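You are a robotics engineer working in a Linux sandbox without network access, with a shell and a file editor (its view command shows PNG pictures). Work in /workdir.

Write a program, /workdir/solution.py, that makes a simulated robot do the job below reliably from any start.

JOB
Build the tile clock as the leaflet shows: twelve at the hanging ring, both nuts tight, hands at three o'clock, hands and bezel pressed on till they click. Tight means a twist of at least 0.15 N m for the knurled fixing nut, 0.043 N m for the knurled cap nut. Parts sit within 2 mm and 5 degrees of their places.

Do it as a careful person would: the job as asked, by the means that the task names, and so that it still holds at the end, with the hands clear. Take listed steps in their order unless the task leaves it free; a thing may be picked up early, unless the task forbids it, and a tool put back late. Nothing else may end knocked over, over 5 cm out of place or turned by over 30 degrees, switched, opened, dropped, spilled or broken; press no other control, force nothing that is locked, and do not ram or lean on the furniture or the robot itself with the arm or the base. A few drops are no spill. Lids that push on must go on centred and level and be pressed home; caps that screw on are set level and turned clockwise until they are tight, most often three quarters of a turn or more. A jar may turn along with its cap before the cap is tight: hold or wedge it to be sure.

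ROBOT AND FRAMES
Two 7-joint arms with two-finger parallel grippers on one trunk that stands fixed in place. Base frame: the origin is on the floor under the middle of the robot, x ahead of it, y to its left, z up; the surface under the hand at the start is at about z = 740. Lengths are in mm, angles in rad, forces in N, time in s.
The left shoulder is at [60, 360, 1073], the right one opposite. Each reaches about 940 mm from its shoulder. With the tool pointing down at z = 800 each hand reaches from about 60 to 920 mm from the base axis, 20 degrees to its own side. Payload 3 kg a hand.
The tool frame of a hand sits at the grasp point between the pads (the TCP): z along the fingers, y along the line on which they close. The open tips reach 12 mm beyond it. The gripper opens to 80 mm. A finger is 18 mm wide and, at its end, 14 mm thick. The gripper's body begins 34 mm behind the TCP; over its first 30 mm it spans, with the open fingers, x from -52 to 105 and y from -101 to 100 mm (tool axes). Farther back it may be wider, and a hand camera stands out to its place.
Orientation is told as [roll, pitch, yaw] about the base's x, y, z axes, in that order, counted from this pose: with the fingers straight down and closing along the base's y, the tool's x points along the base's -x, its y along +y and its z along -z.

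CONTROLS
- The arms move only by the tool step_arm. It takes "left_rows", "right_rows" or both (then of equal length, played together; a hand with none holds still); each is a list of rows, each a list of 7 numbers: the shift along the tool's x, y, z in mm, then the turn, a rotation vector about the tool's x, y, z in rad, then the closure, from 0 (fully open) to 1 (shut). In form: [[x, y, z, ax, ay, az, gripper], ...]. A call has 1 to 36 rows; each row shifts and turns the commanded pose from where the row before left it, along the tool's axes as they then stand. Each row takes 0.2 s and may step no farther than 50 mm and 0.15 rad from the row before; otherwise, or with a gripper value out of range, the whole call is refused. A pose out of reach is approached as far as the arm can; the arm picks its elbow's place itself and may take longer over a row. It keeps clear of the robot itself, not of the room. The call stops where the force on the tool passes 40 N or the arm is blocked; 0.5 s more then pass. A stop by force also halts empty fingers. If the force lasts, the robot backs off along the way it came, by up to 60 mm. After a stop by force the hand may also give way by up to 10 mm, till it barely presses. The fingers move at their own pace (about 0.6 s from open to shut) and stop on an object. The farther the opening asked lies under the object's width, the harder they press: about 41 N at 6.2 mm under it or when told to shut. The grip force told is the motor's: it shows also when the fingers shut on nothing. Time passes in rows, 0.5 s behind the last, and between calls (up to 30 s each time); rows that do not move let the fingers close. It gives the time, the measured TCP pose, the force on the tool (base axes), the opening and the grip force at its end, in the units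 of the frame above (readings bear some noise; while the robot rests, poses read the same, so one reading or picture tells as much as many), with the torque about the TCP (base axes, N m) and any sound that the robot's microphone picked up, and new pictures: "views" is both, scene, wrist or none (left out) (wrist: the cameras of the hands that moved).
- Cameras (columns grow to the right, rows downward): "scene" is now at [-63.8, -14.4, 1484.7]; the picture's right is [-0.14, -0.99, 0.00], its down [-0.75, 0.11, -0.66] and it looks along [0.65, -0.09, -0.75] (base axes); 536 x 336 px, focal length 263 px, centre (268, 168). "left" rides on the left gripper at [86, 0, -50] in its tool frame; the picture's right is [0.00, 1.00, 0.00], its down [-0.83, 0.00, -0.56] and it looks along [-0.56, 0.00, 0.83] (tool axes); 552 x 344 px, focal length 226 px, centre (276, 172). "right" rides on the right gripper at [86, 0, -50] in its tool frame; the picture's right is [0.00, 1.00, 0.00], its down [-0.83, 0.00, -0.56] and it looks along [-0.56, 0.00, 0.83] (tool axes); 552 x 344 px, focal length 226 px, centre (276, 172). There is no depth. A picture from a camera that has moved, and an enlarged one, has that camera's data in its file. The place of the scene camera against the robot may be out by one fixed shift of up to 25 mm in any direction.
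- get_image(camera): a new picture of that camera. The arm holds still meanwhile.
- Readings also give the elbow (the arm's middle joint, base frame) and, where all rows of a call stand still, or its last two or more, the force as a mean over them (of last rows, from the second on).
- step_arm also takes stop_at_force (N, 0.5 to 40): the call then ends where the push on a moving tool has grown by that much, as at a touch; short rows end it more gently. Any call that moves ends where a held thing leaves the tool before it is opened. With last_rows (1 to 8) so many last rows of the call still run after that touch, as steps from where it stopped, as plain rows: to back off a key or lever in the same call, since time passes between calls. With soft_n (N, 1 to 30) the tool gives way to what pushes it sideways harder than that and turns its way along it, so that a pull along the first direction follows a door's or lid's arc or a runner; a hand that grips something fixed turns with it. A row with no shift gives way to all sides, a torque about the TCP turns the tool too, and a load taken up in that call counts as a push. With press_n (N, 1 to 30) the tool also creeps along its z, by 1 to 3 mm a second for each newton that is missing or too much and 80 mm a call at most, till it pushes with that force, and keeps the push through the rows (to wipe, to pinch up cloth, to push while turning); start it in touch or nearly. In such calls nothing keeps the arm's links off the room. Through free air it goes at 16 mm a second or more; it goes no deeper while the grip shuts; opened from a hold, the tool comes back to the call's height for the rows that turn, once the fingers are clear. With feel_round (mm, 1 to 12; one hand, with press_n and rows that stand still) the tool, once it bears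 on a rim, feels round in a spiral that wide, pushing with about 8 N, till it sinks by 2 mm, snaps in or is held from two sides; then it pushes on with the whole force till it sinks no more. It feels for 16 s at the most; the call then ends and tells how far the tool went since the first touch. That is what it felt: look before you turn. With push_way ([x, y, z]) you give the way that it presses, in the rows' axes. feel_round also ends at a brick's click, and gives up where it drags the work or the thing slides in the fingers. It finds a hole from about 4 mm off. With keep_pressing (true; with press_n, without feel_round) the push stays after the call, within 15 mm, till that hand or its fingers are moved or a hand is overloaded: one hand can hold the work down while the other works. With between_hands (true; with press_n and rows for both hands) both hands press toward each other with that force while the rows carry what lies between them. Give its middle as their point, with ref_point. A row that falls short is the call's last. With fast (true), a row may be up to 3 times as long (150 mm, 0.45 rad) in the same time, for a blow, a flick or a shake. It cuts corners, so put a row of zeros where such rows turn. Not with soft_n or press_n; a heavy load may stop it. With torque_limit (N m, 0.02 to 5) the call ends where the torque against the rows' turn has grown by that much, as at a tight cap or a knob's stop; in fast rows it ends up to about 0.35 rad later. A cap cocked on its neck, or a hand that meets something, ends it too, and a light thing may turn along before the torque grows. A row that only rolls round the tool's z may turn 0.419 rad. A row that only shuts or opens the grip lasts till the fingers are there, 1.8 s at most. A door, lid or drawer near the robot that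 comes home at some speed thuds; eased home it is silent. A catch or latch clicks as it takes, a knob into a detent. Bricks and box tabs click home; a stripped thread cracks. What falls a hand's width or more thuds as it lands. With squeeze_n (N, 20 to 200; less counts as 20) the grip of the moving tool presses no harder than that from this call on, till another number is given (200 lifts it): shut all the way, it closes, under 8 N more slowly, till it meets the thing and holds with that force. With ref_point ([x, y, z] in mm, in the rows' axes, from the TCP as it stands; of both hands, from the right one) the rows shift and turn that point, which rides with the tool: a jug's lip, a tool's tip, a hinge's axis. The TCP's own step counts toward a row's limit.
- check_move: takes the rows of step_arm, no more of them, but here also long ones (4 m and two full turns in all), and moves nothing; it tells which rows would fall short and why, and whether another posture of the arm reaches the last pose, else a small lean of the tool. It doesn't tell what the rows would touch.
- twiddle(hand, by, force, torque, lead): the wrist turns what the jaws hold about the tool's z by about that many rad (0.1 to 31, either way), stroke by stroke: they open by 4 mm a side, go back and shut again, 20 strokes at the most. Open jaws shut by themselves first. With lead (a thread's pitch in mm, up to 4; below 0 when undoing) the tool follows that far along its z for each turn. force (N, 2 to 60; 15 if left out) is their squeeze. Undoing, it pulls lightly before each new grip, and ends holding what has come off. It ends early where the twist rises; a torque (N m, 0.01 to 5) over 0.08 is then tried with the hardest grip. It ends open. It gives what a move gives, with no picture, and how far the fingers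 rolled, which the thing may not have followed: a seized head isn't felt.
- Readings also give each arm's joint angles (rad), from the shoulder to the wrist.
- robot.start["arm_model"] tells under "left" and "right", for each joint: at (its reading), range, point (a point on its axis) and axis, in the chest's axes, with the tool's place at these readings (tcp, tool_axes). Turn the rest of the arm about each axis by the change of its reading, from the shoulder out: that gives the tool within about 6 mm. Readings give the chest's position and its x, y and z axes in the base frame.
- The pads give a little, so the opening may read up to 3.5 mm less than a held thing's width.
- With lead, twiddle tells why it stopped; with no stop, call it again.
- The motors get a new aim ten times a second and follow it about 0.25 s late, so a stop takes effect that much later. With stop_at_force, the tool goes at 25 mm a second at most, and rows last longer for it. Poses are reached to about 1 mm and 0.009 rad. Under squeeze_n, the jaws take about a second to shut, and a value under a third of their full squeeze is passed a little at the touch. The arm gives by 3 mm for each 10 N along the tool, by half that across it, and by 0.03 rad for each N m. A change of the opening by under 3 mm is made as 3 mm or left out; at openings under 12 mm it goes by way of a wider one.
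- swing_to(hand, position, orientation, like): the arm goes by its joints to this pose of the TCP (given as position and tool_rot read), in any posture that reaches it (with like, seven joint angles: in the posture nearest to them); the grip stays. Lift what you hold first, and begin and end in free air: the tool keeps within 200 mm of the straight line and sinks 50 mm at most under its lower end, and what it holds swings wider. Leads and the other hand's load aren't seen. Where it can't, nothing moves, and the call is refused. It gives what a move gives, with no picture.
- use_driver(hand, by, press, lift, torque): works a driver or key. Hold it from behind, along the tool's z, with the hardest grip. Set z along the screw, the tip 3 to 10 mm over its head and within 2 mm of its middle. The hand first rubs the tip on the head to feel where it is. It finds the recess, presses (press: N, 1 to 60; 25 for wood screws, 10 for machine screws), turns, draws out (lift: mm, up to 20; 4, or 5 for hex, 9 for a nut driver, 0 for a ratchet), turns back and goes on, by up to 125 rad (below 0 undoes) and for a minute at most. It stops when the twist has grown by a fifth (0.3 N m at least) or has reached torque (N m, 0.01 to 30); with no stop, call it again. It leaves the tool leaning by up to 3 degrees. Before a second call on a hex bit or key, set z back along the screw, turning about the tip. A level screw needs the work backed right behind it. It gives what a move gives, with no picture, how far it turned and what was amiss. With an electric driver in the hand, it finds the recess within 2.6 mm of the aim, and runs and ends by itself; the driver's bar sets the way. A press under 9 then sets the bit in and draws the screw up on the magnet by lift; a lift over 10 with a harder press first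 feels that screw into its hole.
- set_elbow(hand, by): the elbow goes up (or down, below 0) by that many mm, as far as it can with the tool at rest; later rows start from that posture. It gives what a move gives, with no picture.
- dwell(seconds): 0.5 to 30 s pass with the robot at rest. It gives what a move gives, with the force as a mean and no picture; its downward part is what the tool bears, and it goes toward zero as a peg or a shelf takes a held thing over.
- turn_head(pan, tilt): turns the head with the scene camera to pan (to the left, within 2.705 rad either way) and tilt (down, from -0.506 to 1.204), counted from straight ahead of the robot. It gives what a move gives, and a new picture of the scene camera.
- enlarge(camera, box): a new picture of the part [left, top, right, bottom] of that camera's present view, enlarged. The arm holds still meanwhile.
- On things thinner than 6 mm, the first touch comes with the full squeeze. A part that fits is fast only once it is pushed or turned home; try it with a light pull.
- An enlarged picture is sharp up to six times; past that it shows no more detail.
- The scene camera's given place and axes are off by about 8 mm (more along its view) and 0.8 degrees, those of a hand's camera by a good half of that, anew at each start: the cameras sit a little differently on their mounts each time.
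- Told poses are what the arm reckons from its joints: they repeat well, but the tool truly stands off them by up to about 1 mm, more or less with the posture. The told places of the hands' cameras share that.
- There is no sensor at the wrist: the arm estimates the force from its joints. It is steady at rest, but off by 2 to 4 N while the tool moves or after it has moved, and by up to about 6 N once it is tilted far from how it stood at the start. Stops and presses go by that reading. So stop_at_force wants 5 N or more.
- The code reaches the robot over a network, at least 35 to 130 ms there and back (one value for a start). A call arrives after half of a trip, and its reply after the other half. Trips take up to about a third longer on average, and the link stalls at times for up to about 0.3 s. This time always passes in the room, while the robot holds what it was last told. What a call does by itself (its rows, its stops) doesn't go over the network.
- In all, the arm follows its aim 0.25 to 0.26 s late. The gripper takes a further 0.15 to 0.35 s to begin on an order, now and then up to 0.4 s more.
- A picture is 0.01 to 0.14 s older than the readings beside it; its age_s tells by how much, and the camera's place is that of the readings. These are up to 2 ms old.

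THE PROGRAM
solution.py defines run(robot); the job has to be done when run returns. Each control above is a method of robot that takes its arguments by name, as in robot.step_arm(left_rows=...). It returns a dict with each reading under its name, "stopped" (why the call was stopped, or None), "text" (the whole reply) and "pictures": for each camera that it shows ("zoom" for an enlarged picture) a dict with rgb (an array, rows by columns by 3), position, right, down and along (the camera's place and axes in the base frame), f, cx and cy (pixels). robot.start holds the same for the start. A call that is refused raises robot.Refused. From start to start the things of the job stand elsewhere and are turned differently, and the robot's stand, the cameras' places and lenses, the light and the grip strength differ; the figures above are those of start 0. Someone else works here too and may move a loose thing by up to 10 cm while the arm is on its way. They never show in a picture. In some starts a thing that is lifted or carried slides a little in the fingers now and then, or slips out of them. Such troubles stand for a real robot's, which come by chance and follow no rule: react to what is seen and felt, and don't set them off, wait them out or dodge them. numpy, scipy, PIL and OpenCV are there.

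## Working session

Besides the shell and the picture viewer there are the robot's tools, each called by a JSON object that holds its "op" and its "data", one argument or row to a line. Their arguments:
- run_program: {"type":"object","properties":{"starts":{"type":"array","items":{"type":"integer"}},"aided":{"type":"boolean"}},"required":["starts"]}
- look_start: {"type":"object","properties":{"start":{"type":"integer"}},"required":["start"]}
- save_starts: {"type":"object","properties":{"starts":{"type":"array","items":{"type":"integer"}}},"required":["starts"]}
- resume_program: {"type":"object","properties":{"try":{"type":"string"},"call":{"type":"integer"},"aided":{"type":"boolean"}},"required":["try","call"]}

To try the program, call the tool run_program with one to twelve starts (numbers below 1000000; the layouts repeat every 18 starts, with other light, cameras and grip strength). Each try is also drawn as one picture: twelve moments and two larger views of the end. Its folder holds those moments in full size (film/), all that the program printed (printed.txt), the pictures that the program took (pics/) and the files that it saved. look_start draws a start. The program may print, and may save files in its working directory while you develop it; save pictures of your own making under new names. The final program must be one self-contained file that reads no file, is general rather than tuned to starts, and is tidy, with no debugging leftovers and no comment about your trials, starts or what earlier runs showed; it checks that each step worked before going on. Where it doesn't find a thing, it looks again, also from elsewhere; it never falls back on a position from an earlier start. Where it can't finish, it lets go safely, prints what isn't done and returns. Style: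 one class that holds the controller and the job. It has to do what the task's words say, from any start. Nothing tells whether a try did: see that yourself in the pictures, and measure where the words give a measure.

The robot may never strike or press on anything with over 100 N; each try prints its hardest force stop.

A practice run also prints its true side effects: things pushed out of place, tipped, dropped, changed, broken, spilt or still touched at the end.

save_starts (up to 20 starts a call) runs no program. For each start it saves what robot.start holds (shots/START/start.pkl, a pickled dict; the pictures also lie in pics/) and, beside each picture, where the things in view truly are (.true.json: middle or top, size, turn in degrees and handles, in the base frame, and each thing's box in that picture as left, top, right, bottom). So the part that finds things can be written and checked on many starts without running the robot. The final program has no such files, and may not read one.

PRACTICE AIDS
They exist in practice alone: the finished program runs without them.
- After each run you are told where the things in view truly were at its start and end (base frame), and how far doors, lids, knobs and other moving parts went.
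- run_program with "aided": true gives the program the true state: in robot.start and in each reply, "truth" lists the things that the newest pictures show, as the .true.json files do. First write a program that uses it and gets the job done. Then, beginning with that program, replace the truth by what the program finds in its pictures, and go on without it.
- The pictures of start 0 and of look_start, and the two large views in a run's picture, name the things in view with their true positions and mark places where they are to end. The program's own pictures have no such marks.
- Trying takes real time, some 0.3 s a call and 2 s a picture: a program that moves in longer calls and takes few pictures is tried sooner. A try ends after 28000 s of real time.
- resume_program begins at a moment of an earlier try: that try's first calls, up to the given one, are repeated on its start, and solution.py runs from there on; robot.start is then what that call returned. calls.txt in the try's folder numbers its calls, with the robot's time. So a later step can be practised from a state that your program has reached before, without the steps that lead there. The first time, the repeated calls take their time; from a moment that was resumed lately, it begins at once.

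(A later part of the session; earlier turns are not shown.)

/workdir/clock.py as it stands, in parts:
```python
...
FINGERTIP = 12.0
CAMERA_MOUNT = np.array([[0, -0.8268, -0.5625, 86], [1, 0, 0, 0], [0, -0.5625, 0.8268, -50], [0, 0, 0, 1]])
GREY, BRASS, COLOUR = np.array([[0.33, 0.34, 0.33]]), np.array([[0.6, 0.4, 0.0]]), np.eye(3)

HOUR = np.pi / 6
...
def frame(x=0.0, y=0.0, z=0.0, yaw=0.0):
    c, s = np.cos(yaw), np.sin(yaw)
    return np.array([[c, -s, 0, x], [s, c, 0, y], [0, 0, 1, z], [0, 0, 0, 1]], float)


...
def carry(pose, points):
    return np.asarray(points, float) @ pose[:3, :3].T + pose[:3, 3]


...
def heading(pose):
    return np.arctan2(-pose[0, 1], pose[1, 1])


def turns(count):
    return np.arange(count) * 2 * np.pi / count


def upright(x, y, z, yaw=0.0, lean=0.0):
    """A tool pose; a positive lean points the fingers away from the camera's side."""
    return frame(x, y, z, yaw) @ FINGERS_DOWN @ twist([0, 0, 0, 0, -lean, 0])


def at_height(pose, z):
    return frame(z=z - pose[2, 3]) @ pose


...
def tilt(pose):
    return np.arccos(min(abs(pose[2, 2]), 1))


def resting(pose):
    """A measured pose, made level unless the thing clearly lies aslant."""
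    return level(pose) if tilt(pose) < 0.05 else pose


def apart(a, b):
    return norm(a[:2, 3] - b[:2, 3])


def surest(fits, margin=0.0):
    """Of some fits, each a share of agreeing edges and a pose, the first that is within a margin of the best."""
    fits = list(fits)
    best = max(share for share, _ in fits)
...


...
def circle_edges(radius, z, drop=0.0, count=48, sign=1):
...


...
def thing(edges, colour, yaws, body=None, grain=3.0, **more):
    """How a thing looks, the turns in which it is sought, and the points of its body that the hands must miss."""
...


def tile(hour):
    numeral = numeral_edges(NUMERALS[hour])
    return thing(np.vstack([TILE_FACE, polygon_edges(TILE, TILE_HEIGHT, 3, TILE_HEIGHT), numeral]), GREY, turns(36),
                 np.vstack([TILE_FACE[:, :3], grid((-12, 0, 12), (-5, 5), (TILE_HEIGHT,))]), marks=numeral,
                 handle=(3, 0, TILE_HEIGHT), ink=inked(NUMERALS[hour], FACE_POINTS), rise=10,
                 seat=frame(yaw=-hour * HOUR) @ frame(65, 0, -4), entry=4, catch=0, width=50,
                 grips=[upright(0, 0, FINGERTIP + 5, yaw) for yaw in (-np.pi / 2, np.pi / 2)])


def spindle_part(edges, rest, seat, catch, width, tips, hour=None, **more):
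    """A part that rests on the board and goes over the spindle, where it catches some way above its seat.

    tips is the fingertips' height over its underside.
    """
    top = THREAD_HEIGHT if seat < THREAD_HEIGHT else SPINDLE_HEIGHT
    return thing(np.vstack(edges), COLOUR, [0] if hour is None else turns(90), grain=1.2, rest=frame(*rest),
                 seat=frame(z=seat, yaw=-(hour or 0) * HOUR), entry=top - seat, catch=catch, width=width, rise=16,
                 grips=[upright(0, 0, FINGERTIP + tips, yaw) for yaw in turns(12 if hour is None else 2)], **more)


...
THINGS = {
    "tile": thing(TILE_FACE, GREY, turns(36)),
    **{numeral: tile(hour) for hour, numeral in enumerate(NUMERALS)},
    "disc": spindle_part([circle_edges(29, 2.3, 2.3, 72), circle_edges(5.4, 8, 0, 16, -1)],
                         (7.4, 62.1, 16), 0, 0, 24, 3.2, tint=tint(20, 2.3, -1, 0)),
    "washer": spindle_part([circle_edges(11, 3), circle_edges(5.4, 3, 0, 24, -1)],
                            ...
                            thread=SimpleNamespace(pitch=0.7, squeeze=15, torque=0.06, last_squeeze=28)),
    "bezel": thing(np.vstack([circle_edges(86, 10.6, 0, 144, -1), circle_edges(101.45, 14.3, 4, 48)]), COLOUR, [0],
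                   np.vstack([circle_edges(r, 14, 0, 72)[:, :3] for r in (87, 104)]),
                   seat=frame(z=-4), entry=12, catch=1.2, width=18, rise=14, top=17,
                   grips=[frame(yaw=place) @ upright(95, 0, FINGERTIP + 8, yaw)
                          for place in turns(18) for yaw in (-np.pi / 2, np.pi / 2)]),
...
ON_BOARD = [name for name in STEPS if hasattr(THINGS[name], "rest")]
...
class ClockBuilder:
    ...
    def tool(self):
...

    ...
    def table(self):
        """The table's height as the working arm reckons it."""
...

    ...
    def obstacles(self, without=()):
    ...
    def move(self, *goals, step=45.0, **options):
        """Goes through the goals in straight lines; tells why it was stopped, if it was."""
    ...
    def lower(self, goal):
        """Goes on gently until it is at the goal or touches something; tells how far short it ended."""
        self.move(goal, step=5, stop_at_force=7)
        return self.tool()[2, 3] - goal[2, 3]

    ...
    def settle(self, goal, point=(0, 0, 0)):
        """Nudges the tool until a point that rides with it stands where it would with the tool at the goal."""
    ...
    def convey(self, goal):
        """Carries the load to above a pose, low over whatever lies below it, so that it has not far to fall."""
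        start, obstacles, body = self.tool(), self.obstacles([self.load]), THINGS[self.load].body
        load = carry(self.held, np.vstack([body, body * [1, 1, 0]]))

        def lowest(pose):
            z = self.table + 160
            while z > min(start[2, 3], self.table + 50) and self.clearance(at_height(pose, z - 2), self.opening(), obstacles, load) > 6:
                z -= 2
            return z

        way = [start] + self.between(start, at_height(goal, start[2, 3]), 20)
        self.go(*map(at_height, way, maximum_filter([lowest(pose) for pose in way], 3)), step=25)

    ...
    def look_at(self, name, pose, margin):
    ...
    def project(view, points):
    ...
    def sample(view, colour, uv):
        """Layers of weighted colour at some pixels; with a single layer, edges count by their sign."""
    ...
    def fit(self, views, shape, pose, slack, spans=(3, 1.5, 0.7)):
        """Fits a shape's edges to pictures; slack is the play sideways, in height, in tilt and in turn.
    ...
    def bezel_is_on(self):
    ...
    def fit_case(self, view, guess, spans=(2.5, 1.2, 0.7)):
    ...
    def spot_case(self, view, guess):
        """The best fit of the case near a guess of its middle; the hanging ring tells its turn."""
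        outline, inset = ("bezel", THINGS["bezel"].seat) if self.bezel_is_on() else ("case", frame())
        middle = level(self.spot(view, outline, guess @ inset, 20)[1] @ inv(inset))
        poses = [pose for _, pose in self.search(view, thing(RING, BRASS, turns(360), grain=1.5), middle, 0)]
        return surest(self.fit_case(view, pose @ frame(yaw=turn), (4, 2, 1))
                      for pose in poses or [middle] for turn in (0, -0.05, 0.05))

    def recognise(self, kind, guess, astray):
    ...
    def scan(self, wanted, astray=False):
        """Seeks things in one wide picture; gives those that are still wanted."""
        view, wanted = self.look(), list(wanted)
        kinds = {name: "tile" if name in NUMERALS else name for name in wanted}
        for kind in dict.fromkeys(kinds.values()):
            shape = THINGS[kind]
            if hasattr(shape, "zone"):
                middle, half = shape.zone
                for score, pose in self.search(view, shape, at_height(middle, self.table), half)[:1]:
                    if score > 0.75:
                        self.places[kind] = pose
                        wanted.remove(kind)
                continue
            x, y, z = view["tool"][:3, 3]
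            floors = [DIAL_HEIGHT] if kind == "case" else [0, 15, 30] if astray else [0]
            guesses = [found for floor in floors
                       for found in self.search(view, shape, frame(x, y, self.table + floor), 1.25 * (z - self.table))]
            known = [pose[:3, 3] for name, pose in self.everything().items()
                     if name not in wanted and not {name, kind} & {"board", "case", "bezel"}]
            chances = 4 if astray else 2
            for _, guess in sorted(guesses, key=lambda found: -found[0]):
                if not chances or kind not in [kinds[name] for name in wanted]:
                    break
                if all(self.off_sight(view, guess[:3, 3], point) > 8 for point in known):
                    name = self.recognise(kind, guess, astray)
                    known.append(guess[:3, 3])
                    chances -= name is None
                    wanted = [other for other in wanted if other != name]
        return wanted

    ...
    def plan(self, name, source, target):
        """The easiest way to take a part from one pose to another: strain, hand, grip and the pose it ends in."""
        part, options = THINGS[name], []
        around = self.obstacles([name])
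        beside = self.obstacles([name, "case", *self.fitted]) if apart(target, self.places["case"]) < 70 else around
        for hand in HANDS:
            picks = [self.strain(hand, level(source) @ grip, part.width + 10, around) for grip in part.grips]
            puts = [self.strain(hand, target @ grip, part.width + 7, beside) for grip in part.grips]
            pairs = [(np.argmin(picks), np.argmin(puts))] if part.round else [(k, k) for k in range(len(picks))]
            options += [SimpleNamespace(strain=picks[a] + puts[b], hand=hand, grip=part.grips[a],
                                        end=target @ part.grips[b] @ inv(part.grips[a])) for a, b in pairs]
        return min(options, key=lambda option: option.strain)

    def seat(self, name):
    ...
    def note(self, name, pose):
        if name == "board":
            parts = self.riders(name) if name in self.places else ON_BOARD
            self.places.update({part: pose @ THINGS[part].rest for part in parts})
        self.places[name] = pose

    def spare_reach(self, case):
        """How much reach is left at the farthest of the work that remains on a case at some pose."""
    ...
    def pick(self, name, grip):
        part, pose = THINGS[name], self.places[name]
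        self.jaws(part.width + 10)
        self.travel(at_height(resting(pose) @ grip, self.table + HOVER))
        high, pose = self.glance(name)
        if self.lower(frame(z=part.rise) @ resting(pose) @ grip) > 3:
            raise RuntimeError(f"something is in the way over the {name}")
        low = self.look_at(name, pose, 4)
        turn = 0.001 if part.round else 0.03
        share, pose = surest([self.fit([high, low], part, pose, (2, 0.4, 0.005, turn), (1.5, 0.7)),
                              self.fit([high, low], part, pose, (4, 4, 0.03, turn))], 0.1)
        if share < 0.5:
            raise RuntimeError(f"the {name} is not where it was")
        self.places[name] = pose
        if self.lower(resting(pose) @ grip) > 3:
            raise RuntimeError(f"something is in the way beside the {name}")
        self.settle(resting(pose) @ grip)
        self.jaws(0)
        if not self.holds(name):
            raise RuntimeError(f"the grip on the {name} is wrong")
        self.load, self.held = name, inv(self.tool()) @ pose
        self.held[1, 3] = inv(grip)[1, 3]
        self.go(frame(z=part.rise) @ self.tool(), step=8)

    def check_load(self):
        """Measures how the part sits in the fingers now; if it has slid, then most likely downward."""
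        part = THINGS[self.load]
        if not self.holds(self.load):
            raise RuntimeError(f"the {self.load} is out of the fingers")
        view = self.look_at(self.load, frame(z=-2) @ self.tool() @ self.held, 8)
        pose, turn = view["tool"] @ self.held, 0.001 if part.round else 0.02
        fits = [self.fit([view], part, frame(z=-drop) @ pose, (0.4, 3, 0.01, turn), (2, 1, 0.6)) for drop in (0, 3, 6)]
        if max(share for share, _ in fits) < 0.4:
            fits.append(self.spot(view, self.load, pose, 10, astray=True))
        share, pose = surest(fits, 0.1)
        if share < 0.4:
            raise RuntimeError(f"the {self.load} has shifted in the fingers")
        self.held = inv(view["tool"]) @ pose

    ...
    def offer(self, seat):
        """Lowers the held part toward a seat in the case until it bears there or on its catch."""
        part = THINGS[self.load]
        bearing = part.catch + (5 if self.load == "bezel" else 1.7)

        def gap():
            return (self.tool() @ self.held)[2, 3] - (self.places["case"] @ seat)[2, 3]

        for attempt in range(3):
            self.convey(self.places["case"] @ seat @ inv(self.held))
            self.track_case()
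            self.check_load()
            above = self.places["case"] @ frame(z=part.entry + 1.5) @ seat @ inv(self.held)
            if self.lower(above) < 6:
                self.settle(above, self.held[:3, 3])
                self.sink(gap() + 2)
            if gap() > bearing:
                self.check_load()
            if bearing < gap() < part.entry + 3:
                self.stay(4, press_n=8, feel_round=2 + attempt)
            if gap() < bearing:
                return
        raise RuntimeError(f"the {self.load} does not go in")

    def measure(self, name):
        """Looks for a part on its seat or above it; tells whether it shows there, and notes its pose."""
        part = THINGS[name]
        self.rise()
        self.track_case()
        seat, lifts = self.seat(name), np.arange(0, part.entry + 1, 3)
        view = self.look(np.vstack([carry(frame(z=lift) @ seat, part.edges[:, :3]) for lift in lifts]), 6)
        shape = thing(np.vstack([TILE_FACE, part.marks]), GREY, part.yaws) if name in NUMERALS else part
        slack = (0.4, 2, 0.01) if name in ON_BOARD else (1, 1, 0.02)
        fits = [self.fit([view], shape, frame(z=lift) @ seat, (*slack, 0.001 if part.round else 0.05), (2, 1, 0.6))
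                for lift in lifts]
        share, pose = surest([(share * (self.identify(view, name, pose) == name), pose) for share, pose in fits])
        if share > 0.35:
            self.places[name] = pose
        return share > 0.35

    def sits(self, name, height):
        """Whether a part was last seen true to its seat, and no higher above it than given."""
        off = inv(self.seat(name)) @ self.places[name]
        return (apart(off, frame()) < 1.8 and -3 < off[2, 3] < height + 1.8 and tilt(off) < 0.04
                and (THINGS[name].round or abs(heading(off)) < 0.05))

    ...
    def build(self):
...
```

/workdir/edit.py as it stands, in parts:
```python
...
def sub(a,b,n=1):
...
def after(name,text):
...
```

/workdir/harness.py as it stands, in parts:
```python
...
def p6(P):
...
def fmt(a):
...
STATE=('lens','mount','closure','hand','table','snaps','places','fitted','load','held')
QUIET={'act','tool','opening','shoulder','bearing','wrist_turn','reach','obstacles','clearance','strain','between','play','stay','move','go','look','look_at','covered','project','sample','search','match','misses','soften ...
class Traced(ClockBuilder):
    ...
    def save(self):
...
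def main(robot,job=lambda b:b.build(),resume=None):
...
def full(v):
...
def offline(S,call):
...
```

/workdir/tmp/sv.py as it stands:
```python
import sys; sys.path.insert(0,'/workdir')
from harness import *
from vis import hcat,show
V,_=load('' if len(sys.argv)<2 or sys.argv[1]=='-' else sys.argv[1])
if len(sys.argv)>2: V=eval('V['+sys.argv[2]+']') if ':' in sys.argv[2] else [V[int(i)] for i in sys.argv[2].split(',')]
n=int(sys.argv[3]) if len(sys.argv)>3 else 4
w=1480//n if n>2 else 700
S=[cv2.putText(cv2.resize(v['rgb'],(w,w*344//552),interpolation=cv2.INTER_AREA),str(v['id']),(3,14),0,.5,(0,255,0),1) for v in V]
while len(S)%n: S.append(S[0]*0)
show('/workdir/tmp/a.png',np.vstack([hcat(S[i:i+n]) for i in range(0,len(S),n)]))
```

{"op": "resume_program", "data": {
  "try": "040_start4",
  "call": 554
}}

```text
start 4: the program ran to its end; ended at 886 s after 39 calls; force stops 0; side effects: none; picture: runs/043_start4/film.png
truly, at the start (base frame, mm): round walnut clock case middle [665.0, -48.0, 770.0], turned -89.0 degrees; hour one tile middle [475.0, -174.0, 745.0], turned 21.0 degrees; hour two tile middle [397.0, -302.0, 745.0], turned 85.0 degrees; hour three tile middle [622.0, 119.0, 745.0], turned 172.0 degrees; hour four tile middle [621.0, -230.0, 745.0], turned -86.0 degrees; hour five tile middle [734.0, -388.0, 745.0], turned -8.0 degrees; hour six tile middle [695.0, 102.0, 745.0], turned -96.0 degrees; hour seven tile middle [735.0, -215.0, 745.0], turned -110.0 degrees; hour eight tile middle [747.0, 184.0, 745.0], turned -123.0 degrees; hour nine tile middle [640.0, -314.0, 745.0], turned -36.0 degrees; hour ten tile middle [507.0, 159.0, 745.0], turned 39.0 degrees; hour eleven tile middle [418.0, 46.0, 745.0], turned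 33.0 degrees; hour twelve tile middle [647.0, 199.0, 745.0], turned -86.0 degrees; blue centre disc middle [595.0, 330.0, 760.0], turned -92.0 degrees; thick steel washer middle [585.0, 268.0, 758.0], turned -92.0 degrees; knurled fixing nut middle [633.0, 266.0, 757.0], turned -92.0 degrees
truly, at the end (base frame, mm): round walnut clock case middle [659.0, -44.0, 770.0], turned -89.0 degrees; hour one tile middle [700.0, -76.0, 765.0], turned -119.0 degrees; hour two tile middle [677.0, -100.0, 765.0], turned -148.0 degrees; hour three tile middle [645.0, -109.0, 765.0], turned -179.0 degrees; hour four tile middle [613.0, -101.0, 765.0], turned 151.0 degrees; hour five tile middle [588.0, -78.0, 765.0], turned 121.0 degrees; hour six tile middle [579.0, -46.0, 765.0], turned 91.0 degrees; hour seven tile middle [587.0, -13.0, 765.0], turned 61.0 degrees; hour eight tile middle [610.0, 11.0, 765.0], turned 31.0 degrees; hour nine tile middle [642.0, 20.0, 765.0], turned 1.0 degrees; hour ten tile middle [674.0, 12.0, 765.0], turned -29.0 degrees; hour eleven tile middle [698.0, -11.0, 765.0], turned -59.0 degrees; hour twelve tile middle [708.0, -43.0, 765.0], turned -89.0 degrees; blue centre disc middle [644.0, -44.0, 768.0], turned -155.0 degrees; thick steel washer middle [644.0, -45.0, 773.0], turned -113.0 degrees; knurled fixing nut middle [643.0, -44.0, 778.0], turned -123.0 degrees
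fitted 15 calls 593 real 40
```

```bash
cd /workdir; grep -E 'OFF|held|!!|EXC|limit| shape ' runs/043_start4/log.txt | sed -e 's/ d (.*//' -e 's/^ *//' | cut -c1-200
```

```text
held (0.4 -95.0 -15.4|-29.9|-0.3 -0.2) w 17.40 34.50
fit [v2] shape 0.74 (649.1 -47.8 763.6|1.8|-0.0 -0.0)
OFF (0, 0) at (0.5 0.2 6.8|59.4|-0.1 -0.2) tool (554.6 -49.8 782.1|91.1|0.2 -0.1)
fit [v4] shape 0.78 (649.4 -47.9 763.6|1.7|-0.0 0.0)
OFF lands (-0.7 0.3 1.1|0.0|-0.6 0.6)
held (1.2 -95.0 -22.0|-89.8|-0.2 0.7) w 16.80 33.80
#593 step_arm {} (553.7 -50.1 847.8|92.0|-0.1 0.3) F [-0.2, 0.2, 0.9] w 0.00 | row 6 (right hand): the held thing left the tool; the commanded pose is now the measured one | heard None 
EXC RuntimeError('stopped in row 6 (right hand): the held thing left the tool; the commanded pose is now the measured one') [('job', 24), ('go', 379)]
```

```bash
cd /workdir; cat > tmp/e.py <<'E'
import sys; sys.path.insert(0,'/workdir')
from edit import *
sub('entry=4, catch=0, width=50,','entry=4, catch=0, drop=1.7, width=50,')
sub('''entry=top - seat, catch=catch, width=width, rise=16,
''','''entry=top - seat, catch=catch,
                 drop=catch + 1.7 if catch else 6, width=width, rise=16,
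''')
sub('entry=12, catch=1.2, width=18,','entry=12, catch=1.2, drop=8.5, width=18,')
sub('upright(95, 0, FINGERTIP + 8, yaw)','upright(95, 0, FINGERTIP + 4.5, yaw)')
sub('''        bearing = part.catch + (5 if self.load == "bezel" else 1.7)

''','''
''')
sub('''            if gap() > bearing:
''','''            if gap() > part.drop:
''')
sub('if bearing < gap() <','if part.drop < gap() <')
sub('if gap() < bearing:','if gap() < part.drop:')
sub('''        view = self.look_at(self.load, frame(z=-2) @ self.tool() @ self.held, 8)
''','''        if self.load == "bezel":
            return
        view = self.look_at(self.load, frame(z=-2) @ self.tool() @ self.held, 8)
''')
sub('''        load = carry(self.held, np.vstack([body, body * [1, 1, 0]]))
''','''        droop = 25 if self.load == "bezel" else 0
        load = carry(self.held, np.vstack([body, body * [1, 1, 0] - [0, 0, droop]]))
''')
sub('''        around = self.obstacles([name])
        beside = self.obstacles([name, "case", *self.fitted]) if apart(target, self.places["case"]) < 70 else around
''','''        around, beside = (self.obstacles([name, "case", *self.fitted] if apart(pose, self.seat(name)) < 6 else [name])
                          for pose in (source, target))
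''')
sub('''        self.move(goal, step=5, stop_at_force=7)
''','''        self.move(self.off_table(goal), step=5, stop_at_force=7)
''')
after('go','''
    def off_table(self, pose):
        """A tool pose, raised if need be to where the fingertips just clear the table."""
        return at_height(pose, max(pose[2, 3], self.table + FINGERTIP + 0.8))
''')
sub('''        if self.lower(resting(pose) @ grip) > 3:
            raise RuntimeError(f"something is in the way beside the {name}")
        self.settle(resting(pose) @ grip)
''','''        goal = self.off_table(resting(pose) @ grip)
        short = self.lower(goal)
        if short > (5.5 if name == "bezel" else 3):
            raise RuntimeError(f"something is in the way beside the {name}")
        self.settle(frame(z=short * (short > 1.5)) @ goal)
''')
sub('''        self.places[name] = pose

    def spare_reach''','''        self.places[name] = at_height(pose, max(pose[2, 3], self.table - 1))

    def spare_reach''')
E
python3 tmp/e.py
cat > solution.py <<'E'
import sys; sys.path.insert(0,'/workdir')
from tmp.x import *
def job(b):
    OFF=[(2.5,0)]
    tc=b.track_case
    def wrong():
        v=tc()
        if b.load and OFF: b.places['case']=frame(*OFF.pop())@b.places['case']
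        return v
    Traced.track_case=lambda s,f=Traced.track_case: (f(s), s.load and OFF and s.places.update(case=frame(*OFF.pop())@s.places['case']))[0]
    b.build()
def run(robot): main(robot,job,resume=('040_4',554))
E
```

```text
(no output)
```

{"op": "resume_program", "data": {
  "try": "040_start4",
  "call": 554
}}

```text
start 4: the program ran to its end; ended at 1258 s after 312 calls; force stops 0; side effects: none; picture: runs/044_start4/film.png
truly, at the start (base frame, mm): round walnut clock case middle [665.0, -48.0, 770.0], turned -89.0 degrees; hour one tile middle [475.0, -174.0, 745.0], turned 21.0 degrees; hour two tile middle [397.0, -302.0, 745.0], turned 85.0 degrees; hour three tile middle [622.0, 119.0, 745.0], turned 172.0 degrees; hour four tile middle [621.0, -230.0, 745.0], turned -86.0 degrees; hour five tile middle [734.0, -388.0, 745.0], turned -8.0 degrees; hour six tile middle [695.0, 102.0, 745.0], turned -96.0 degrees; hour seven tile middle [735.0, -215.0, 745.0], turned -110.0 degrees; hour eight tile middle [747.0, 184.0, 745.0], turned -123.0 degrees; hour nine tile middle [640.0, -314.0, 745.0], turned -36.0 degrees; hour ten tile middle [507.0, 159.0, 745.0], turned 39.0 degrees; hour eleven tile middle [418.0, 46.0, 745.0], turned 33.0 degrees; hour twelve tile middle [647.0, 199.0, 745.0], turned -86.0 degrees; blue centre disc middle [595.0, 330.0, 760.0], turned -92.0 degrees; thick steel washer middle [585.0, 268.0, 758.0], turned -92.0 degrees; knurled fixing nut middle [633.0, 266.0, 757.0], turned -92.0 degrees
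truly, at the end (base frame, mm): round walnut clock case middle [666.0, -48.0, 770.0], turned -88.0 degrees; hour one tile middle [707.0, -79.0, 765.0], turned -119.0 degrees; hour two tile middle [684.0, -104.0, 765.0], turned -149.0 degrees; hour three tile middle [652.0, -113.0, 765.0], turned -178.0 degrees; hour four tile middle [619.0, -105.0, 765.0], turned 151.0 degrees; hour five tile middle [595.0, -82.0, 765.0], turned 122.0 degrees; hour six tile middle [585.0, -50.0, 765.0], turned 91.0 degrees; hour seven tile middle [593.0, -17.0, 765.0], turned 62.0 degrees; hour eight tile middle [616.0, 7.0, 765.0], turned 32.0 degrees; hour nine tile middle [648.0, 17.0, 765.0], turned 1.0 degrees; hour ten tile middle [681.0, 9.0, 765.0], turned -29.0 degrees; hour eleven tile middle [705.0, -14.0, 765.0], turned -59.0 degrees; hour twelve tile middle [714.0, -46.0, 765.0], turned -88.0 degrees; blue centre disc middle [650.0, -48.0, 768.0], turned -155.0 degrees; knurled fixing nut middle [650.0, -48.0, 778.0], turned -123.0 degrees; short spade hand middle [692.0, 340.0, 760.0], turned -2.0 degrees
fitted 15 calls 866 real 367
```

```bash
cd /workdir; bash tmp/lg.sh 044 170
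```

```text
== /workdir/runs/044_start4

#554 t839 r0 L install bezel sits bezel False (1.0 -0.2 10.2|-0.0|0.0 1.0)
!! confirm the bezel does not sit right (557.1 -51.8 839.1|92.0|0.2 -0.1) [0.223, 0.487, 0.328, 2.084, -0.26, 0.611, -0.876] 
bezel: the bezel does not sit right
#582 t876 r31 R recover bezel
#595 t891 r43 R install bezel
#608 step_arm {'press_n': 12} (649.1 47.1 789.9|-89.9|0.4 -0.1) w 0.00 | None 
#609 step_arm {'press_n': 18} (649.2 47.1 789.9|-89.9|0.3 -0.2) w 0.00 | None 
#610 step_arm {'press_n': 24} (649.4 47.1 789.8|-89.9|0.2 -0.2) w 0.00 | None 
#611 step_arm {'press_n': 30} (649.5 47.1 789.7|-89.9|0.2 -0.2) w 0.00 | None 
!! press the bezel has not snapped home (649.4 46.2 823.2|-90.0|0.4 -0.2) [0.485, 0.686, 0.003, 1.74, -0.005, 0.709, -1.077] 
bezel: the bezel has not snapped home
#617 t926 r79 L recover bezel
#653 t973 r115 L install bezel
#667 step_arm {'press_n': 12} (650.0 -143.1 790.5|90.0|-0.1 -0.3) w 0.00 | None 
#668 step_arm {'press_n': 18} (650.3 -143.3 790.7|90.0|-0.0 -0.3) w 0.00 | None 
#669 step_arm {'press_n': 24} (650.5 -143.3 790.7|90.0|-0.0 -0.3) w 0.00 | None 
#670 step_arm {'press_n': 30} (650.7 -143.4 790.6|90.0|0.1 -0.4) w 0.00 | None 
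!! press the bezel has not snapped home (650.2 -142.4 822.9|90.0|-0.1 0.1) [0.319, 0.595, 0.035, 1.908, -0.037, 0.639, -1.194] 
bezel: the bezel has not snapped home
#676 t1011 r163 R recover bezel
!! seek the case is nowhere to be seen (540.3 300.7 1080.0|-0.0|0.0 0.0) [0.117, -0.195, 0.005, 2.267, 0.002, 1.07, 0.122] 
bezel: the case is nowhere to be seen
#738 t1084 r229 L recover bezel
#771 t1128 r260 L install bezel
!! glance the bezel is not where it was (554.1 -50.0 839.9|91.2|-0.1 0.3) [0.56, 0.456, 0.002, 2.096, -0.01, 0.59, -1.023] 
bezel: the bezel is not where it was
#779 t1140 r266 R recover bezel
#839 t1215 r327 L install bezel
#851 step_arm {'press_n': 12} (649.8 -143.2 790.6|90.1|0.1 -0.0) w 0.00 | None 
#852 step_arm {'press_n': 18} (649.8 -143.2 790.6|90.1|-0.0 -0.1) w 0.00 | None 
#853 step_arm {'press_n': 24} (649.9 -143.2 790.6|90.0|0.1 -0.1) w 0.00 | None 
#854 step_arm {'press_n': 30} (650.3 -143.2 790.5|90.0|0.1 -0.1) w 0.00 | None 
!! press the bezel has not snapped home (650.1 -142.9 823.4|90.1|0.1 -0.1) [0.314, 0.593, 0.038, 1.906, -0.031, 0.642, -1.199] 
bezel: the bezel has not snapped home
Not done: bezel, hour hand, minute hand, cap nut
END calls 866 views 96 real 367 fitted 15
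```

```bash
cd /workdir; bash tmp/seg.sh 044_4 568 607 170 | grep -v '^identify\|^->' | head -60; python3 tmp/sv.py 044_4 3,4,9,10 2
```

```text
#570 t860 r12 R offer (0.0 -0.0 -4.0|60.0|0.0 0.0)
#570 t860 r12 R convey (553.3 -50.3 775.1|91.2|-0.1 -0.1)
fit [v2] shape 0.76 (649.4 -47.9 763.6|1.8|-0.0 -0.0)
held (0.1 -95.0 -16.1|-30.0|0.0 0.1) w 17.30 34.30
#572 t866 r19 R off_table (556.9 -51.0 789.0|91.8|-0.1 -0.1)
lower (556.9 -51.0 789.0|91.8|-0.1 -0.1) -> -1.01
settle (556.6 -51.6 789.2|92.0|0.2 -0.1) err [-0.31 -0.56  0.19]
#576 t872 r24 R off_table (556.6 -51.6 773.9|92.0|0.2 -0.1)
#577 stop (556.6 -52.0 782.3|92.0|0.2 -0.1) F [0.8, 0.6, -2.7] w 17.30 | None 
lower (556.6 -51.6 773.9|92.0|0.2 -0.1) -> 8.35
#577 t873 r26 R off_table (556.6 -52.0 773.9|92.0|0.2 -0.1)
#578 stop (556.6 -51.9 782.3|92.0|0.2 -0.1) F [-0.2, -0.3, -2.4] w 17.30 | None 
lower (556.6 -52.0 773.9|92.0|0.2 -0.1) -> 8.35
#579 t875 r29 R confirm bezel 1.20
#579 t875 r29 R measure bezel
fit [v3] shape 0.73 (649.3 -47.7 763.6|1.7|-0.0 0.0)
fit [v4] bezel 0.43 (649.0 -48.8 759.6|1.7|0.5 -1.2)
fit [v4] bezel 0.33 (650.1 -48.7 762.0|1.7|-0.0 -0.8)
fit [v4] bezel 0.32 (649.1 -48.6 764.6|1.7|-1.1 0.4)
fit [v4] bezel 0.56 (650.4 -47.9 769.8|1.7|0.0 1.0)
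fit [v4] bezel 0.52 (649.1 -48.4 771.6|1.7|-0.7 1.4)
sits bezel False (1.0 -0.2 10.2|-0.0|0.0 1.0)
!! confirm the bezel does not sit right (557.1 -51.8 839.1|92.0|0.2 -0.1) [0.223, 0.487, 0.328, 2.084, -0.26, 0.611, -0.876] 
bezel: the bezel does not sit right
#582 t876 r31 R recover bezel
#582 t876 r31 R let_go
#584 t879 r32 R seek case
#587 t884 r34 R scan [case] False
#588 t884 r35 R recognise case (655.1 -35.1 763.7|-0.0|0.0 0.0) False
fit [v6] bezel 0.24 (656.1 -35.1 759.8|0.0|0.0 -0.0)
fit [v6] bezel 0.74 (653.0 -47.2 760.1|0.0|-0.0 0.3)
fit [v6] shape 0.16 (651.0 -44.9 764.0|45.3|-0.0 0.0)
fit [v6] shape 0.15 (653.4 -46.2 764.1|41.5|-0.0 0.0)
fit [v6] shape 0.14 (650.6 -46.1 764.2|46.1|0.0 0.0)
#590 t887 r38 R scan [case] False
#591 t887 r39 R recognise case (641.5 -33.7 763.7|-0.0|0.0 0.0) False
fit [v8] bezel 0.28 (641.3 -34.6 759.8|-0.0|0.0 0.0)
fit [v8] bezel 0.67 (652.9 -48.1 760.0|-0.0|0.0 -0.1)
fit [v8] shape 0.79 (649.4 -48.1 763.6|1.6|-0.0 0.0)
fit [v8] shape 0.26 (654.4 -48.4 763.9|-2.1|0.0 -0.0)
fit [v8] shape 0.77 (649.3 -48.1 763.5|1.7|-0.0 0.0)
#593 t891 r42 R measure bezel
fit [v9] shape 0.78 (649.0 -48.1 763.5|1.6|-0.0 0.0)
fit [v10] bezel 0.49 (649.4 -47.4 760.2|1.6|0.3 -0.8)
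fit [v10] bezel 0.52 (648.8 -48.9 762.0|1.6|0.0 -0.2)
fit [v10] bezel 0.51 (648.0 -47.8 763.3|1.6|-0.9 0.4)
fit [v10] bezel 0.33 (648.7 -48.6 770.1|1.6|-0.0 -0.8)
fit [v10] bezel 0.37 (649.2 -49.0 771.9|1.6|-0.3 0.7)
#595 t891 r43 R install bezel
sits bezel True (-0.2 -0.7 2.5|0.0|0.0 -0.2)
#595 t891 r43 R press bezel
#597 t896 r45 R off_table (649.0 -143.1 802.5|90.0|0.0 0.0)
lower (649.0 -143.1 802.5|90.0|0.0 0.0) -> 0.09
settle (649.1 -143.6 802.3|90.0|0.3 -0.1) err [ 0.14 -0.48 -0.21]
#600 t899 r48 R off_table (649.0 -143.1 788.5|90.0|0.0 0.0)
#601 stop (649.0 -143.7 791.7|90.0|-0.1 -0.1) F [-1.4, 0.3, 1.3] w 0.00 | None 
lower (649.0 -143.1 788.5|90.0|0.0 0.0) -> 3.19
#605 t907 r56 L off_table (649.0 46.9 802.5|-90.0|0.0 0.0)
lower (649.0 46.9 802.5|-90.0|0.0 0.0) -> 0.19
settle (648.9 46.8 802.7|-89.9|-0.1 -0.0) err [-0.06 -0.08  0.19]
```

View /workdir/tmp/a.png

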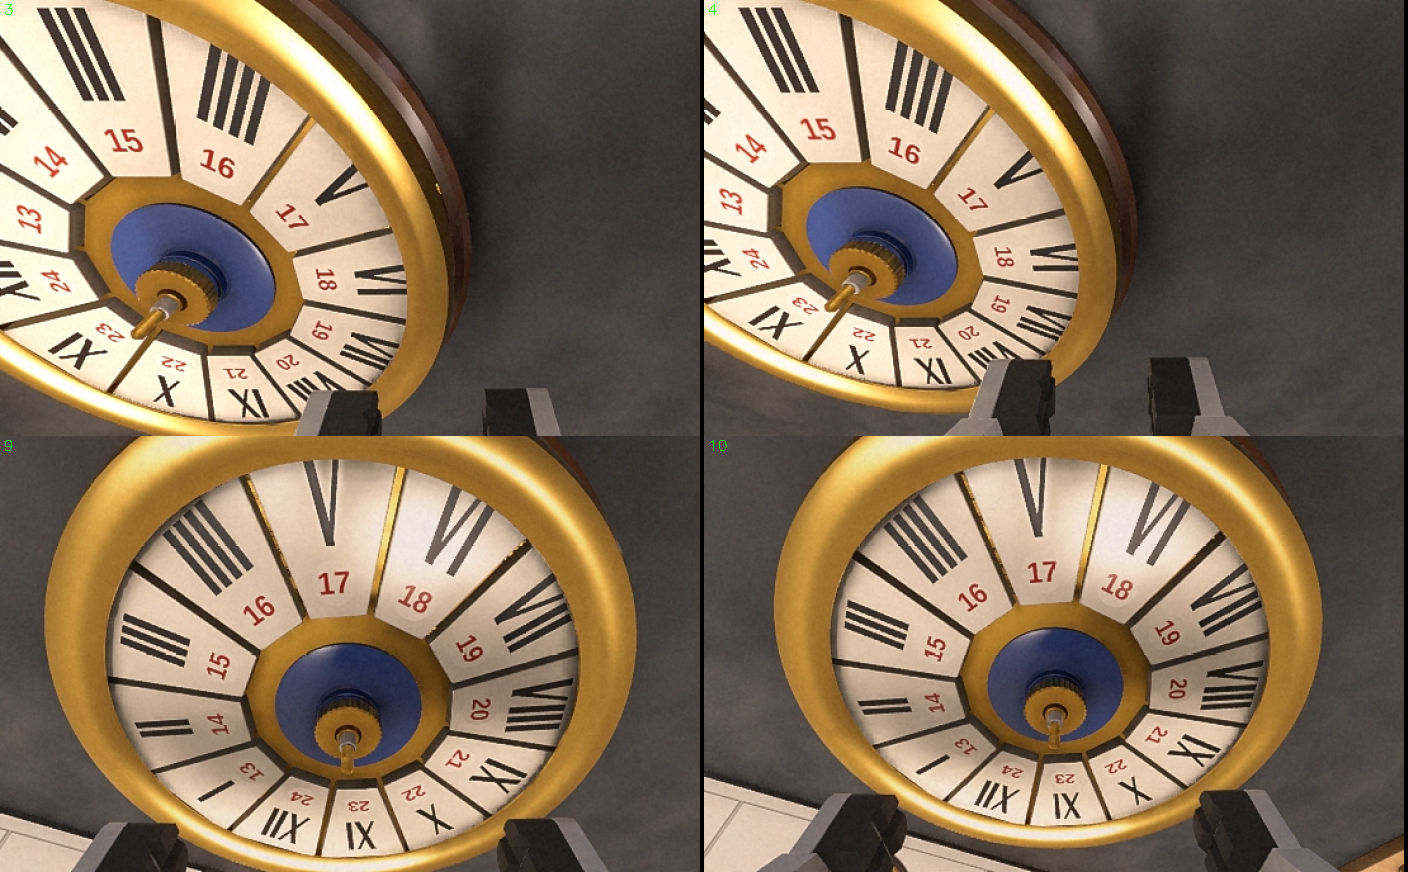

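```bash
cd /workdir; cat > tmp/t2.py <<'E'
import sys; sys.path.insert(0,'/workdir')
from tmp.ov import *
rows=[]
for run in ('040_3','040_4','040_5','042_4'):
    V,S=load(run)
    for v in V:
        b=offline(S,min(v['call']+1,max(k for k in S if k!='lens')))
        if 'bezel' not in b.places or b.load or len(b.fitted)<15: continue
        P=b.places['bezel']
        if tilt(P)>0.02 or apart(P,v['tool'])>130 or v['tool'][2,3]>850: continue
        P=frame(*P[:2,3],b.table); view=full(v)
        eye=carry(inv(P),v['eye'][:3,3])
        for sign in(1,-1):
            for a in turns(120):
                n=np.array([np.cos(a),np.sin(a),0]); s=eye-(95*n+[0,0,9])
                nr,nz=sign*s[2],-sign*(s@n); L=np.hypot(nr,nz); nr/=L; nz/=L
                h=np.arange(3,14,0.1); pts=95*n+[0,0,9]+h[:,None]*(nr*n+[0,0,nz])
                pr=b.sample(view,np.array([[1.,0,-1]]),b.project(view,carry(P,pts)))[0]
                if np.isnan(pr).any(): continue
                d=pr[:-4]-pr[4:]; k=d.argmax()
                if d[k]>8 and pr[-1]<25: rows.append((np.degrees(np.arctan2(nz,nr))%360,h[k+2],norm(s)))
R=np.array(rows); np.save('tmp/prof.npy',R); print(len(R))
R[R[:,0]>270,0]-=360
for a in range(-70,260,10):
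    m=np.abs(R[:,0]-a)<5
    if m.sum()>5: print(a,m.sum(),np.percentile(R[m,1],[25,50,75]).round(2))
E
python3 tmp/t2.py
```

```text
4027
-30 54 [ 3.4  10.05 10.8 ]
-20 144 [3.6 3.9 4.5]
-10 253 [4.9 5.1 5.6]
0 113 [6.3 6.7 7.2]
10 102 [7.5  7.75 7.9 ]
20 119 [8.2 8.3 8.4]
30 144 [8.6 8.7 8.8]
40 70 [8.8 8.9 9. ]
50 136 [8.5 8.6 8.9]
60 417 [8.3 8.5 8.6]
70 40 [8.2 8.3 8.4]
150 78 [8.6 8.7 8.9]
160 314 [9.  9.2 9.3]
170 501 [9.2 9.3 9.4]
180 228 [9.  9.2 9.3]
190 190 [8.6 8.8 8.9]
200 152 [7.8  8.05 8.3 ]
210 135 [6.7 7.  7.3]
220 88 [5.3  5.7  6.03]
230 262 [3.4 3.8 4.1]
240 482 [3.2 3.2 3.2]
```

```bash
cd /workdir; cat > tmp/t2.py <<'E'
import sys; sys.path.insert(0,'/workdir')
from tmp.ov import *
E=np.vstack([circle_edges(85.9, 10.7, 0, 144, -1), circle_edges(101.7, 14.7, 0, 72)])
shapes={'rgb':thing(E,COLOUR,[0]),'r-b':thing(E,np.array([[1.,0,-1]]),[0]),'mix':thing(E,np.array([[.7,0.3,-1]]),[0])}
def test(run,ids):
    V,S=load(run)
    for i in ids:
        v=V[i]; b=offline(S,v['call']); view=full(v); seat=b.seat('bezel')
        for k,sh in shapes.items():
            fits=[b.fit([view],sh,frame(z=l)@seat,(1,1,0.02,0.001),(2,1,0.6)) for l in(0,3,6,9)]
            print(run,i,k,' '.join('%.2f%s'%(s,p6(inv(seat)@p).replace('|-0.0|','|').replace('|0.0|','|')) for s,p in fits))
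test('044_4',[4,10]); test('043_4',[5])
V,S=load('040_3')
for i in (186,187,200,201,199):
    v=V[i]; b=offline(S,v['call']+1); P=b.places['bezel']
    print(i,[ '%s %.2f%s'%(k,s,p6(p)) for k,sh in shapes.items() for s,p in [b.fit([full(v)],sh,P,(4,0.5,0.005,0.001))]])
E
python3 tmp/t2.py
```

```text
044_4 4 rgb 0.43(0.6 -0.7 0.0|0.3 -0.8) 0.37(0.6 -1.3 2.4|-0.3 -1.2) 0.24(0.3 0.7 7.0|-0.7 0.3) 0.49(1.3 -0.4 10.0|0.2 1.0)
044_4 4 r-b 0.54(-1.5 0.7 1.1|0.2 -0.7) 0.48(-0.9 -0.9 3.4|-0.6 0.5) 0.25(0.4 0.8 7.7|-0.0 -0.9) 0.39(1.9 -0.6 9.3|-0.3 0.5)
044_4 4 mix 0.53(-1.6 0.8 1.0|0.2 -0.9) 0.48(-0.9 -0.9 3.4|-0.6 0.5) 0.25(0.3 0.7 7.7|-0.1 -0.9) 0.35(1.1 -0.6 9.8|-0.6 0.5)
044_4 10 rgb 0.51(0.4 0.8 0.8|0.1 -0.7) 0.56(0.6 -0.1 2.3|-0.3 0.3) 0.47(-0.8 0.3 3.8|-0.7 0.8) 0.34(-0.1 -0.7 10.8|0.1 -0.6)
044_4 10 r-b 0.84(3.3 -0.2 2.5|-0.2 1.6) 0.89(3.3 -0.2 2.6|-0.2 1.6) 0.53(1.4 1.0 4.0|-1.1 1.7) 0.20(0.4 -0.1 9.6|-0.4 -0.8)
044_4 10 mix 0.84(3.3 -0.2 2.5|-0.2 1.5) 0.88(3.3 -0.2 2.6|-0.2 1.6) 0.54(1.5 0.9 4.0|-1.1 1.7) 0.20(0.5 -0.2 9.4|-0.3 -0.9)
043_4 5 rgb 0.76(-0.7 0.4 0.9|-0.6 0.5) 0.62(-0.7 0.1 2.1|-0.7 0.1) 0.60(-0.8 -0.9 4.4|-1.6 -0.7) 0.46(-0.3 -0.8 9.0|0.8 -0.1)
043_4 5 r-b 0.95(-0.5 0.5 1.2|0.0 -0.0) 0.88(-0.9 0.2 2.1|-0.4 0.2) 0.47(-0.7 -0.4 4.7|-0.6 -1.2) 0.46(-0.0 -0.8 8.2|0.6 -0.5)
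043_4 5 mix 0.93(-0.5 0.5 1.3|-0.0 -0.0) 0.88(-0.9 0.1 2.2|-0.4 0.2) 0.59(-0.4 0.3 5.9|1.2 -2.0) 0.44(0.0 -0.8 8.1|0.5 -0.6)
186 ['rgb 0.85(732.7 -516.4 741.0|0.0|-0.1 -0.2)', 'r-b 0.97(732.7 -516.4 740.8|-0.0|-0.2 -0.1)', 'mix 0.95(732.7 -516.4 740.8|-0.0|-0.2 -0.1)']
187 ['rgb 0.99(732.8 -516.5 740.7|-0.0|-0.2 -0.3)', 'r-b 0.71(732.6 -516.5 740.6|-0.0|-0.2 -0.2)', 'mix 0.77(732.6 -516.5 740.5|-0.0|-0.2 -0.2)']
200 ['rgb 0.85(398.7 58.7 741.1|0.0|0.0 -0.2)', 'r-b 0.90(398.7 58.7 741.0|0.0|0.0 -0.1)', 'mix 0.92(398.7 58.7 741.0|0.0|0.0 -0.1)']
201 ['rgb 0.84(398.5 58.2 741.0|0.0|-0.1 -0.2)', 'r-b 0.74(398.6 58.2 740.6|-0.0|-0.2 -0.3)', 'mix 0.79(398.6 58.2 740.6|-0.0|-0.2 -0.3)']
199 ['rgb 0.85(399.1 58.9 740.4|-0.0|-0.2 -0.0)', 'r-b 0.96(399.1 58.9 740.3|-0.0|-0.2 -0.0)', 'mix 0.96(399.1 58.9 740.3|-0.0|-0.2 -0.0)']
```

```bash
cd /workdir; cat > tmp/e.py <<'E'
import sys; sys.path.insert(0,'/workdir')
from edit import *
sub('thing(np.vstack([circle_edges(86, 10.6, 0, 144, -1), circle_edges(101.45, 14.3, 4, 48)]), COLOUR, [0],',
    'thing(np.vstack([circle_edges(85.9, 10.7, 0, 144, -1), circle_edges(101.7, 14.7, 0, 72)]), WARMTH, [0],')
sub('''GREY, BRASS, COLOUR = np.array([[0.33, 0.34, 0.33]]), np.array([[0.6, 0.4, 0.0]]), np.eye(3)
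''','''GREY, BRASS, WARMTH = np.array([[[0.33, 0.34, 0.33]], [[0.6, 0.4, 0]], [[1, 0, -1]]])
COLOUR = np.eye(3)
''')
sub('''        slack = (0.4, 2, 0.01) if name in ON_BOARD else (1, 1, 0.02)
        fits = [self.fit([view], shape, frame(z=lift) @ seat, (*slack, 0.001 if part.round else 0.05), (2, 1, 0.6))
                for lift in lifts]
''','''        slack, spans = ((0.4, 2, 0.01), (2, 1, 0.6)) if name in ON_BOARD else ((2, 1, 0.02), (4, 2, 1, 0.6))
        fits = [self.fit([view], shape, frame(z=lift) @ seat, (*slack, 0.001 if part.round else 0.05), spans)
                for lift in lifts]
''')
sub('''tilt(off) < 0.04
''','''tilt(off) < (0.018 if name == "bezel" else 0.04)
''')
sub('''        self.held[1, 3] = inv(grip)[1, 3]
''','''        self.held[1, 3] = inv(grip)[1, 3]
        if name == "bezel":  # the jaws square its wall up
            self.held = inv(frame(z=self.tool()[2, 3] - (pose @ grip)[2, 3]) @ grip)
''')
E
python3 tmp/e.py; sed -i "s/QUIET={'act',/QUIET={'off_table','act',/" harness.py; python3 - <<'E'
import sys; sys.path.insert(0,'/workdir')
from tmp.ov import *
V,S=load('044_4')
for i in (4,10):
    v=V[i]; b=offline(S,v['call']); view=full(v); seat=b.seat('bezel')
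    print(' '.join('%.2f%s'%(s,p6(inv(seat)@p)) for l in(0,3,6,9) for s,p in [b.fit([view],THINGS['bezel'],frame(z=l)@seat,(2,1,0.02,0.001),(4,2,1,0.6))]))
for i in (6,8):
    v=V[i]; b=offline(S,v['call']); view=full(v)
    print(fmt(list(b.spot_case(view,frame(655.1,-35.1,763.7)))))
E
```

```text
0.45(1.2 -2.4 0.5|0.0|1.4 -0.2) 0.92(3.6 -0.2 2.7|0.0|-0.5 1.8) 0.61(4.0 -0.1 6.4|0.0|0.9 -0.3) 0.59(3.7 -0.5 7.2|-0.0|0.6 0.1)
0.95(3.4 -0.2 2.5|0.0|-0.2 1.6) 0.94(3.4 -0.2 2.6|0.0|-0.2 1.6) 0.93(3.4 -0.2 2.6|0.0|-0.2 1.7) 0.29(-2.2 3.3 9.2|-0.0|-0.9 -1.9)
[0.17 (655.3 -47.3 764.0|42.6|0.0 0.0)]
[0.71 (649.6 -48.5 764.6|1.6|0.0 0.0)]
```

```bash
cd /workdir; cat > tmp/e.py <<'E'
import sys; sys.path.insert(0,'/workdir')
from edit import *
sub('''        return surest(self.fit_case(view, pose @ frame(yaw=turn), (4, 2, 1))
                      for pose in poses or [middle] for turn in (0, -0.05, 0.05))
''','''        if self.fitted or not poses:
            poses.append(frame(*middle[:3, 3], heading(self.places.get("case", middle))))
        return surest(self.fit_case(view, pose @ frame(yaw=turn), (4, 2, 1)) for pose in poses for turn in (0, -0.05, 0.05))
''')
sub('''            shape = THINGS[kind]
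            if hasattr(shape, "zone"):''','''            shape = THINGS["bezel" if kind == "case" and self.bezel_is_on() else kind]
            if hasattr(shape, "zone"):''')
E
python3 tmp/e.py
```

```text
(no output)
```

{"op": "resume_program", "data": {
  "try": "040_start4",
  "call": 554
}}

```text
start 4: the program ran to its end; ended at 1543 s after 389 calls; force stops 0; side effects: none; picture: runs/045_start4/film.png
truly, at the start (base frame, mm): round walnut clock case middle [665.0, -48.0, 770.0], turned -89.0 degrees; hour one tile middle [475.0, -174.0, 745.0], turned 21.0 degrees; hour two tile middle [397.0, -302.0, 745.0], turned 85.0 degrees; hour three tile middle [622.0, 119.0, 745.0], turned 172.0 degrees; hour four tile middle [621.0, -230.0, 745.0], turned -86.0 degrees; hour five tile middle [734.0, -388.0, 745.0], turned -8.0 degrees; hour six tile middle [695.0, 102.0, 745.0], turned -96.0 degrees; hour seven tile middle [735.0, -215.0, 745.0], turned -110.0 degrees; hour eight tile middle [747.0, 184.0, 745.0], turned -123.0 degrees; hour nine tile middle [640.0, -314.0, 745.0], turned -36.0 degrees; hour ten tile middle [507.0, 159.0, 745.0], turned 39.0 degrees; hour eleven tile middle [418.0, 46.0, 745.0], turned 33.0 degrees; hour twelve tile middle [647.0, 199.0, 745.0], turned -86.0 degrees; blue centre disc middle [595.0, 330.0, 760.0], turned -92.0 degrees; thick steel washer middle [585.0, 268.0, 758.0], turned -92.0 degrees; knurled fixing nut middle [633.0, 266.0, 757.0], turned -92.0 degrees
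truly, at the end (base frame, mm): round walnut clock case middle [664.0, -47.0, 770.0], turned -88.0 degrees; hour one tile middle [705.0, -78.0, 765.0], turned -119.0 degrees; hour two tile middle [682.0, -103.0, 765.0], turned -148.0 degrees; hour three tile middle [650.0, -112.0, 765.0], turned -178.0 degrees; hour four tile middle [617.0, -104.0, 765.0], turned 152.0 degrees; hour five tile middle [593.0, -81.0, 765.0], turned 122.0 degrees; hour six tile middle [583.0, -49.0, 765.0], turned 92.0 degrees; hour seven tile middle [591.0, -16.0, 765.0], turned 61.0 degrees; hour eight tile middle [614.0, 8.0, 765.0], turned 32.0 degrees; hour nine tile middle [646.0, 17.0, 765.0], turned 1.0 degrees; hour ten tile middle [679.0, 10.0, 765.0], turned -29.0 degrees; hour eleven tile middle [703.0, -13.0, 765.0], turned -59.0 degrees; hour twelve tile middle [713.0, -46.0, 765.0], turned -88.0 degrees; blue centre disc middle [648.0, -47.0, 768.0], turned -155.0 degrees; knurled fixing nut middle [648.0, -47.0, 778.0], turned -123.0 degrees; short spade hand middle [648.0, -68.0, 786.0], turned -90.0 degrees
fitted 19 calls 943 real 1028
```

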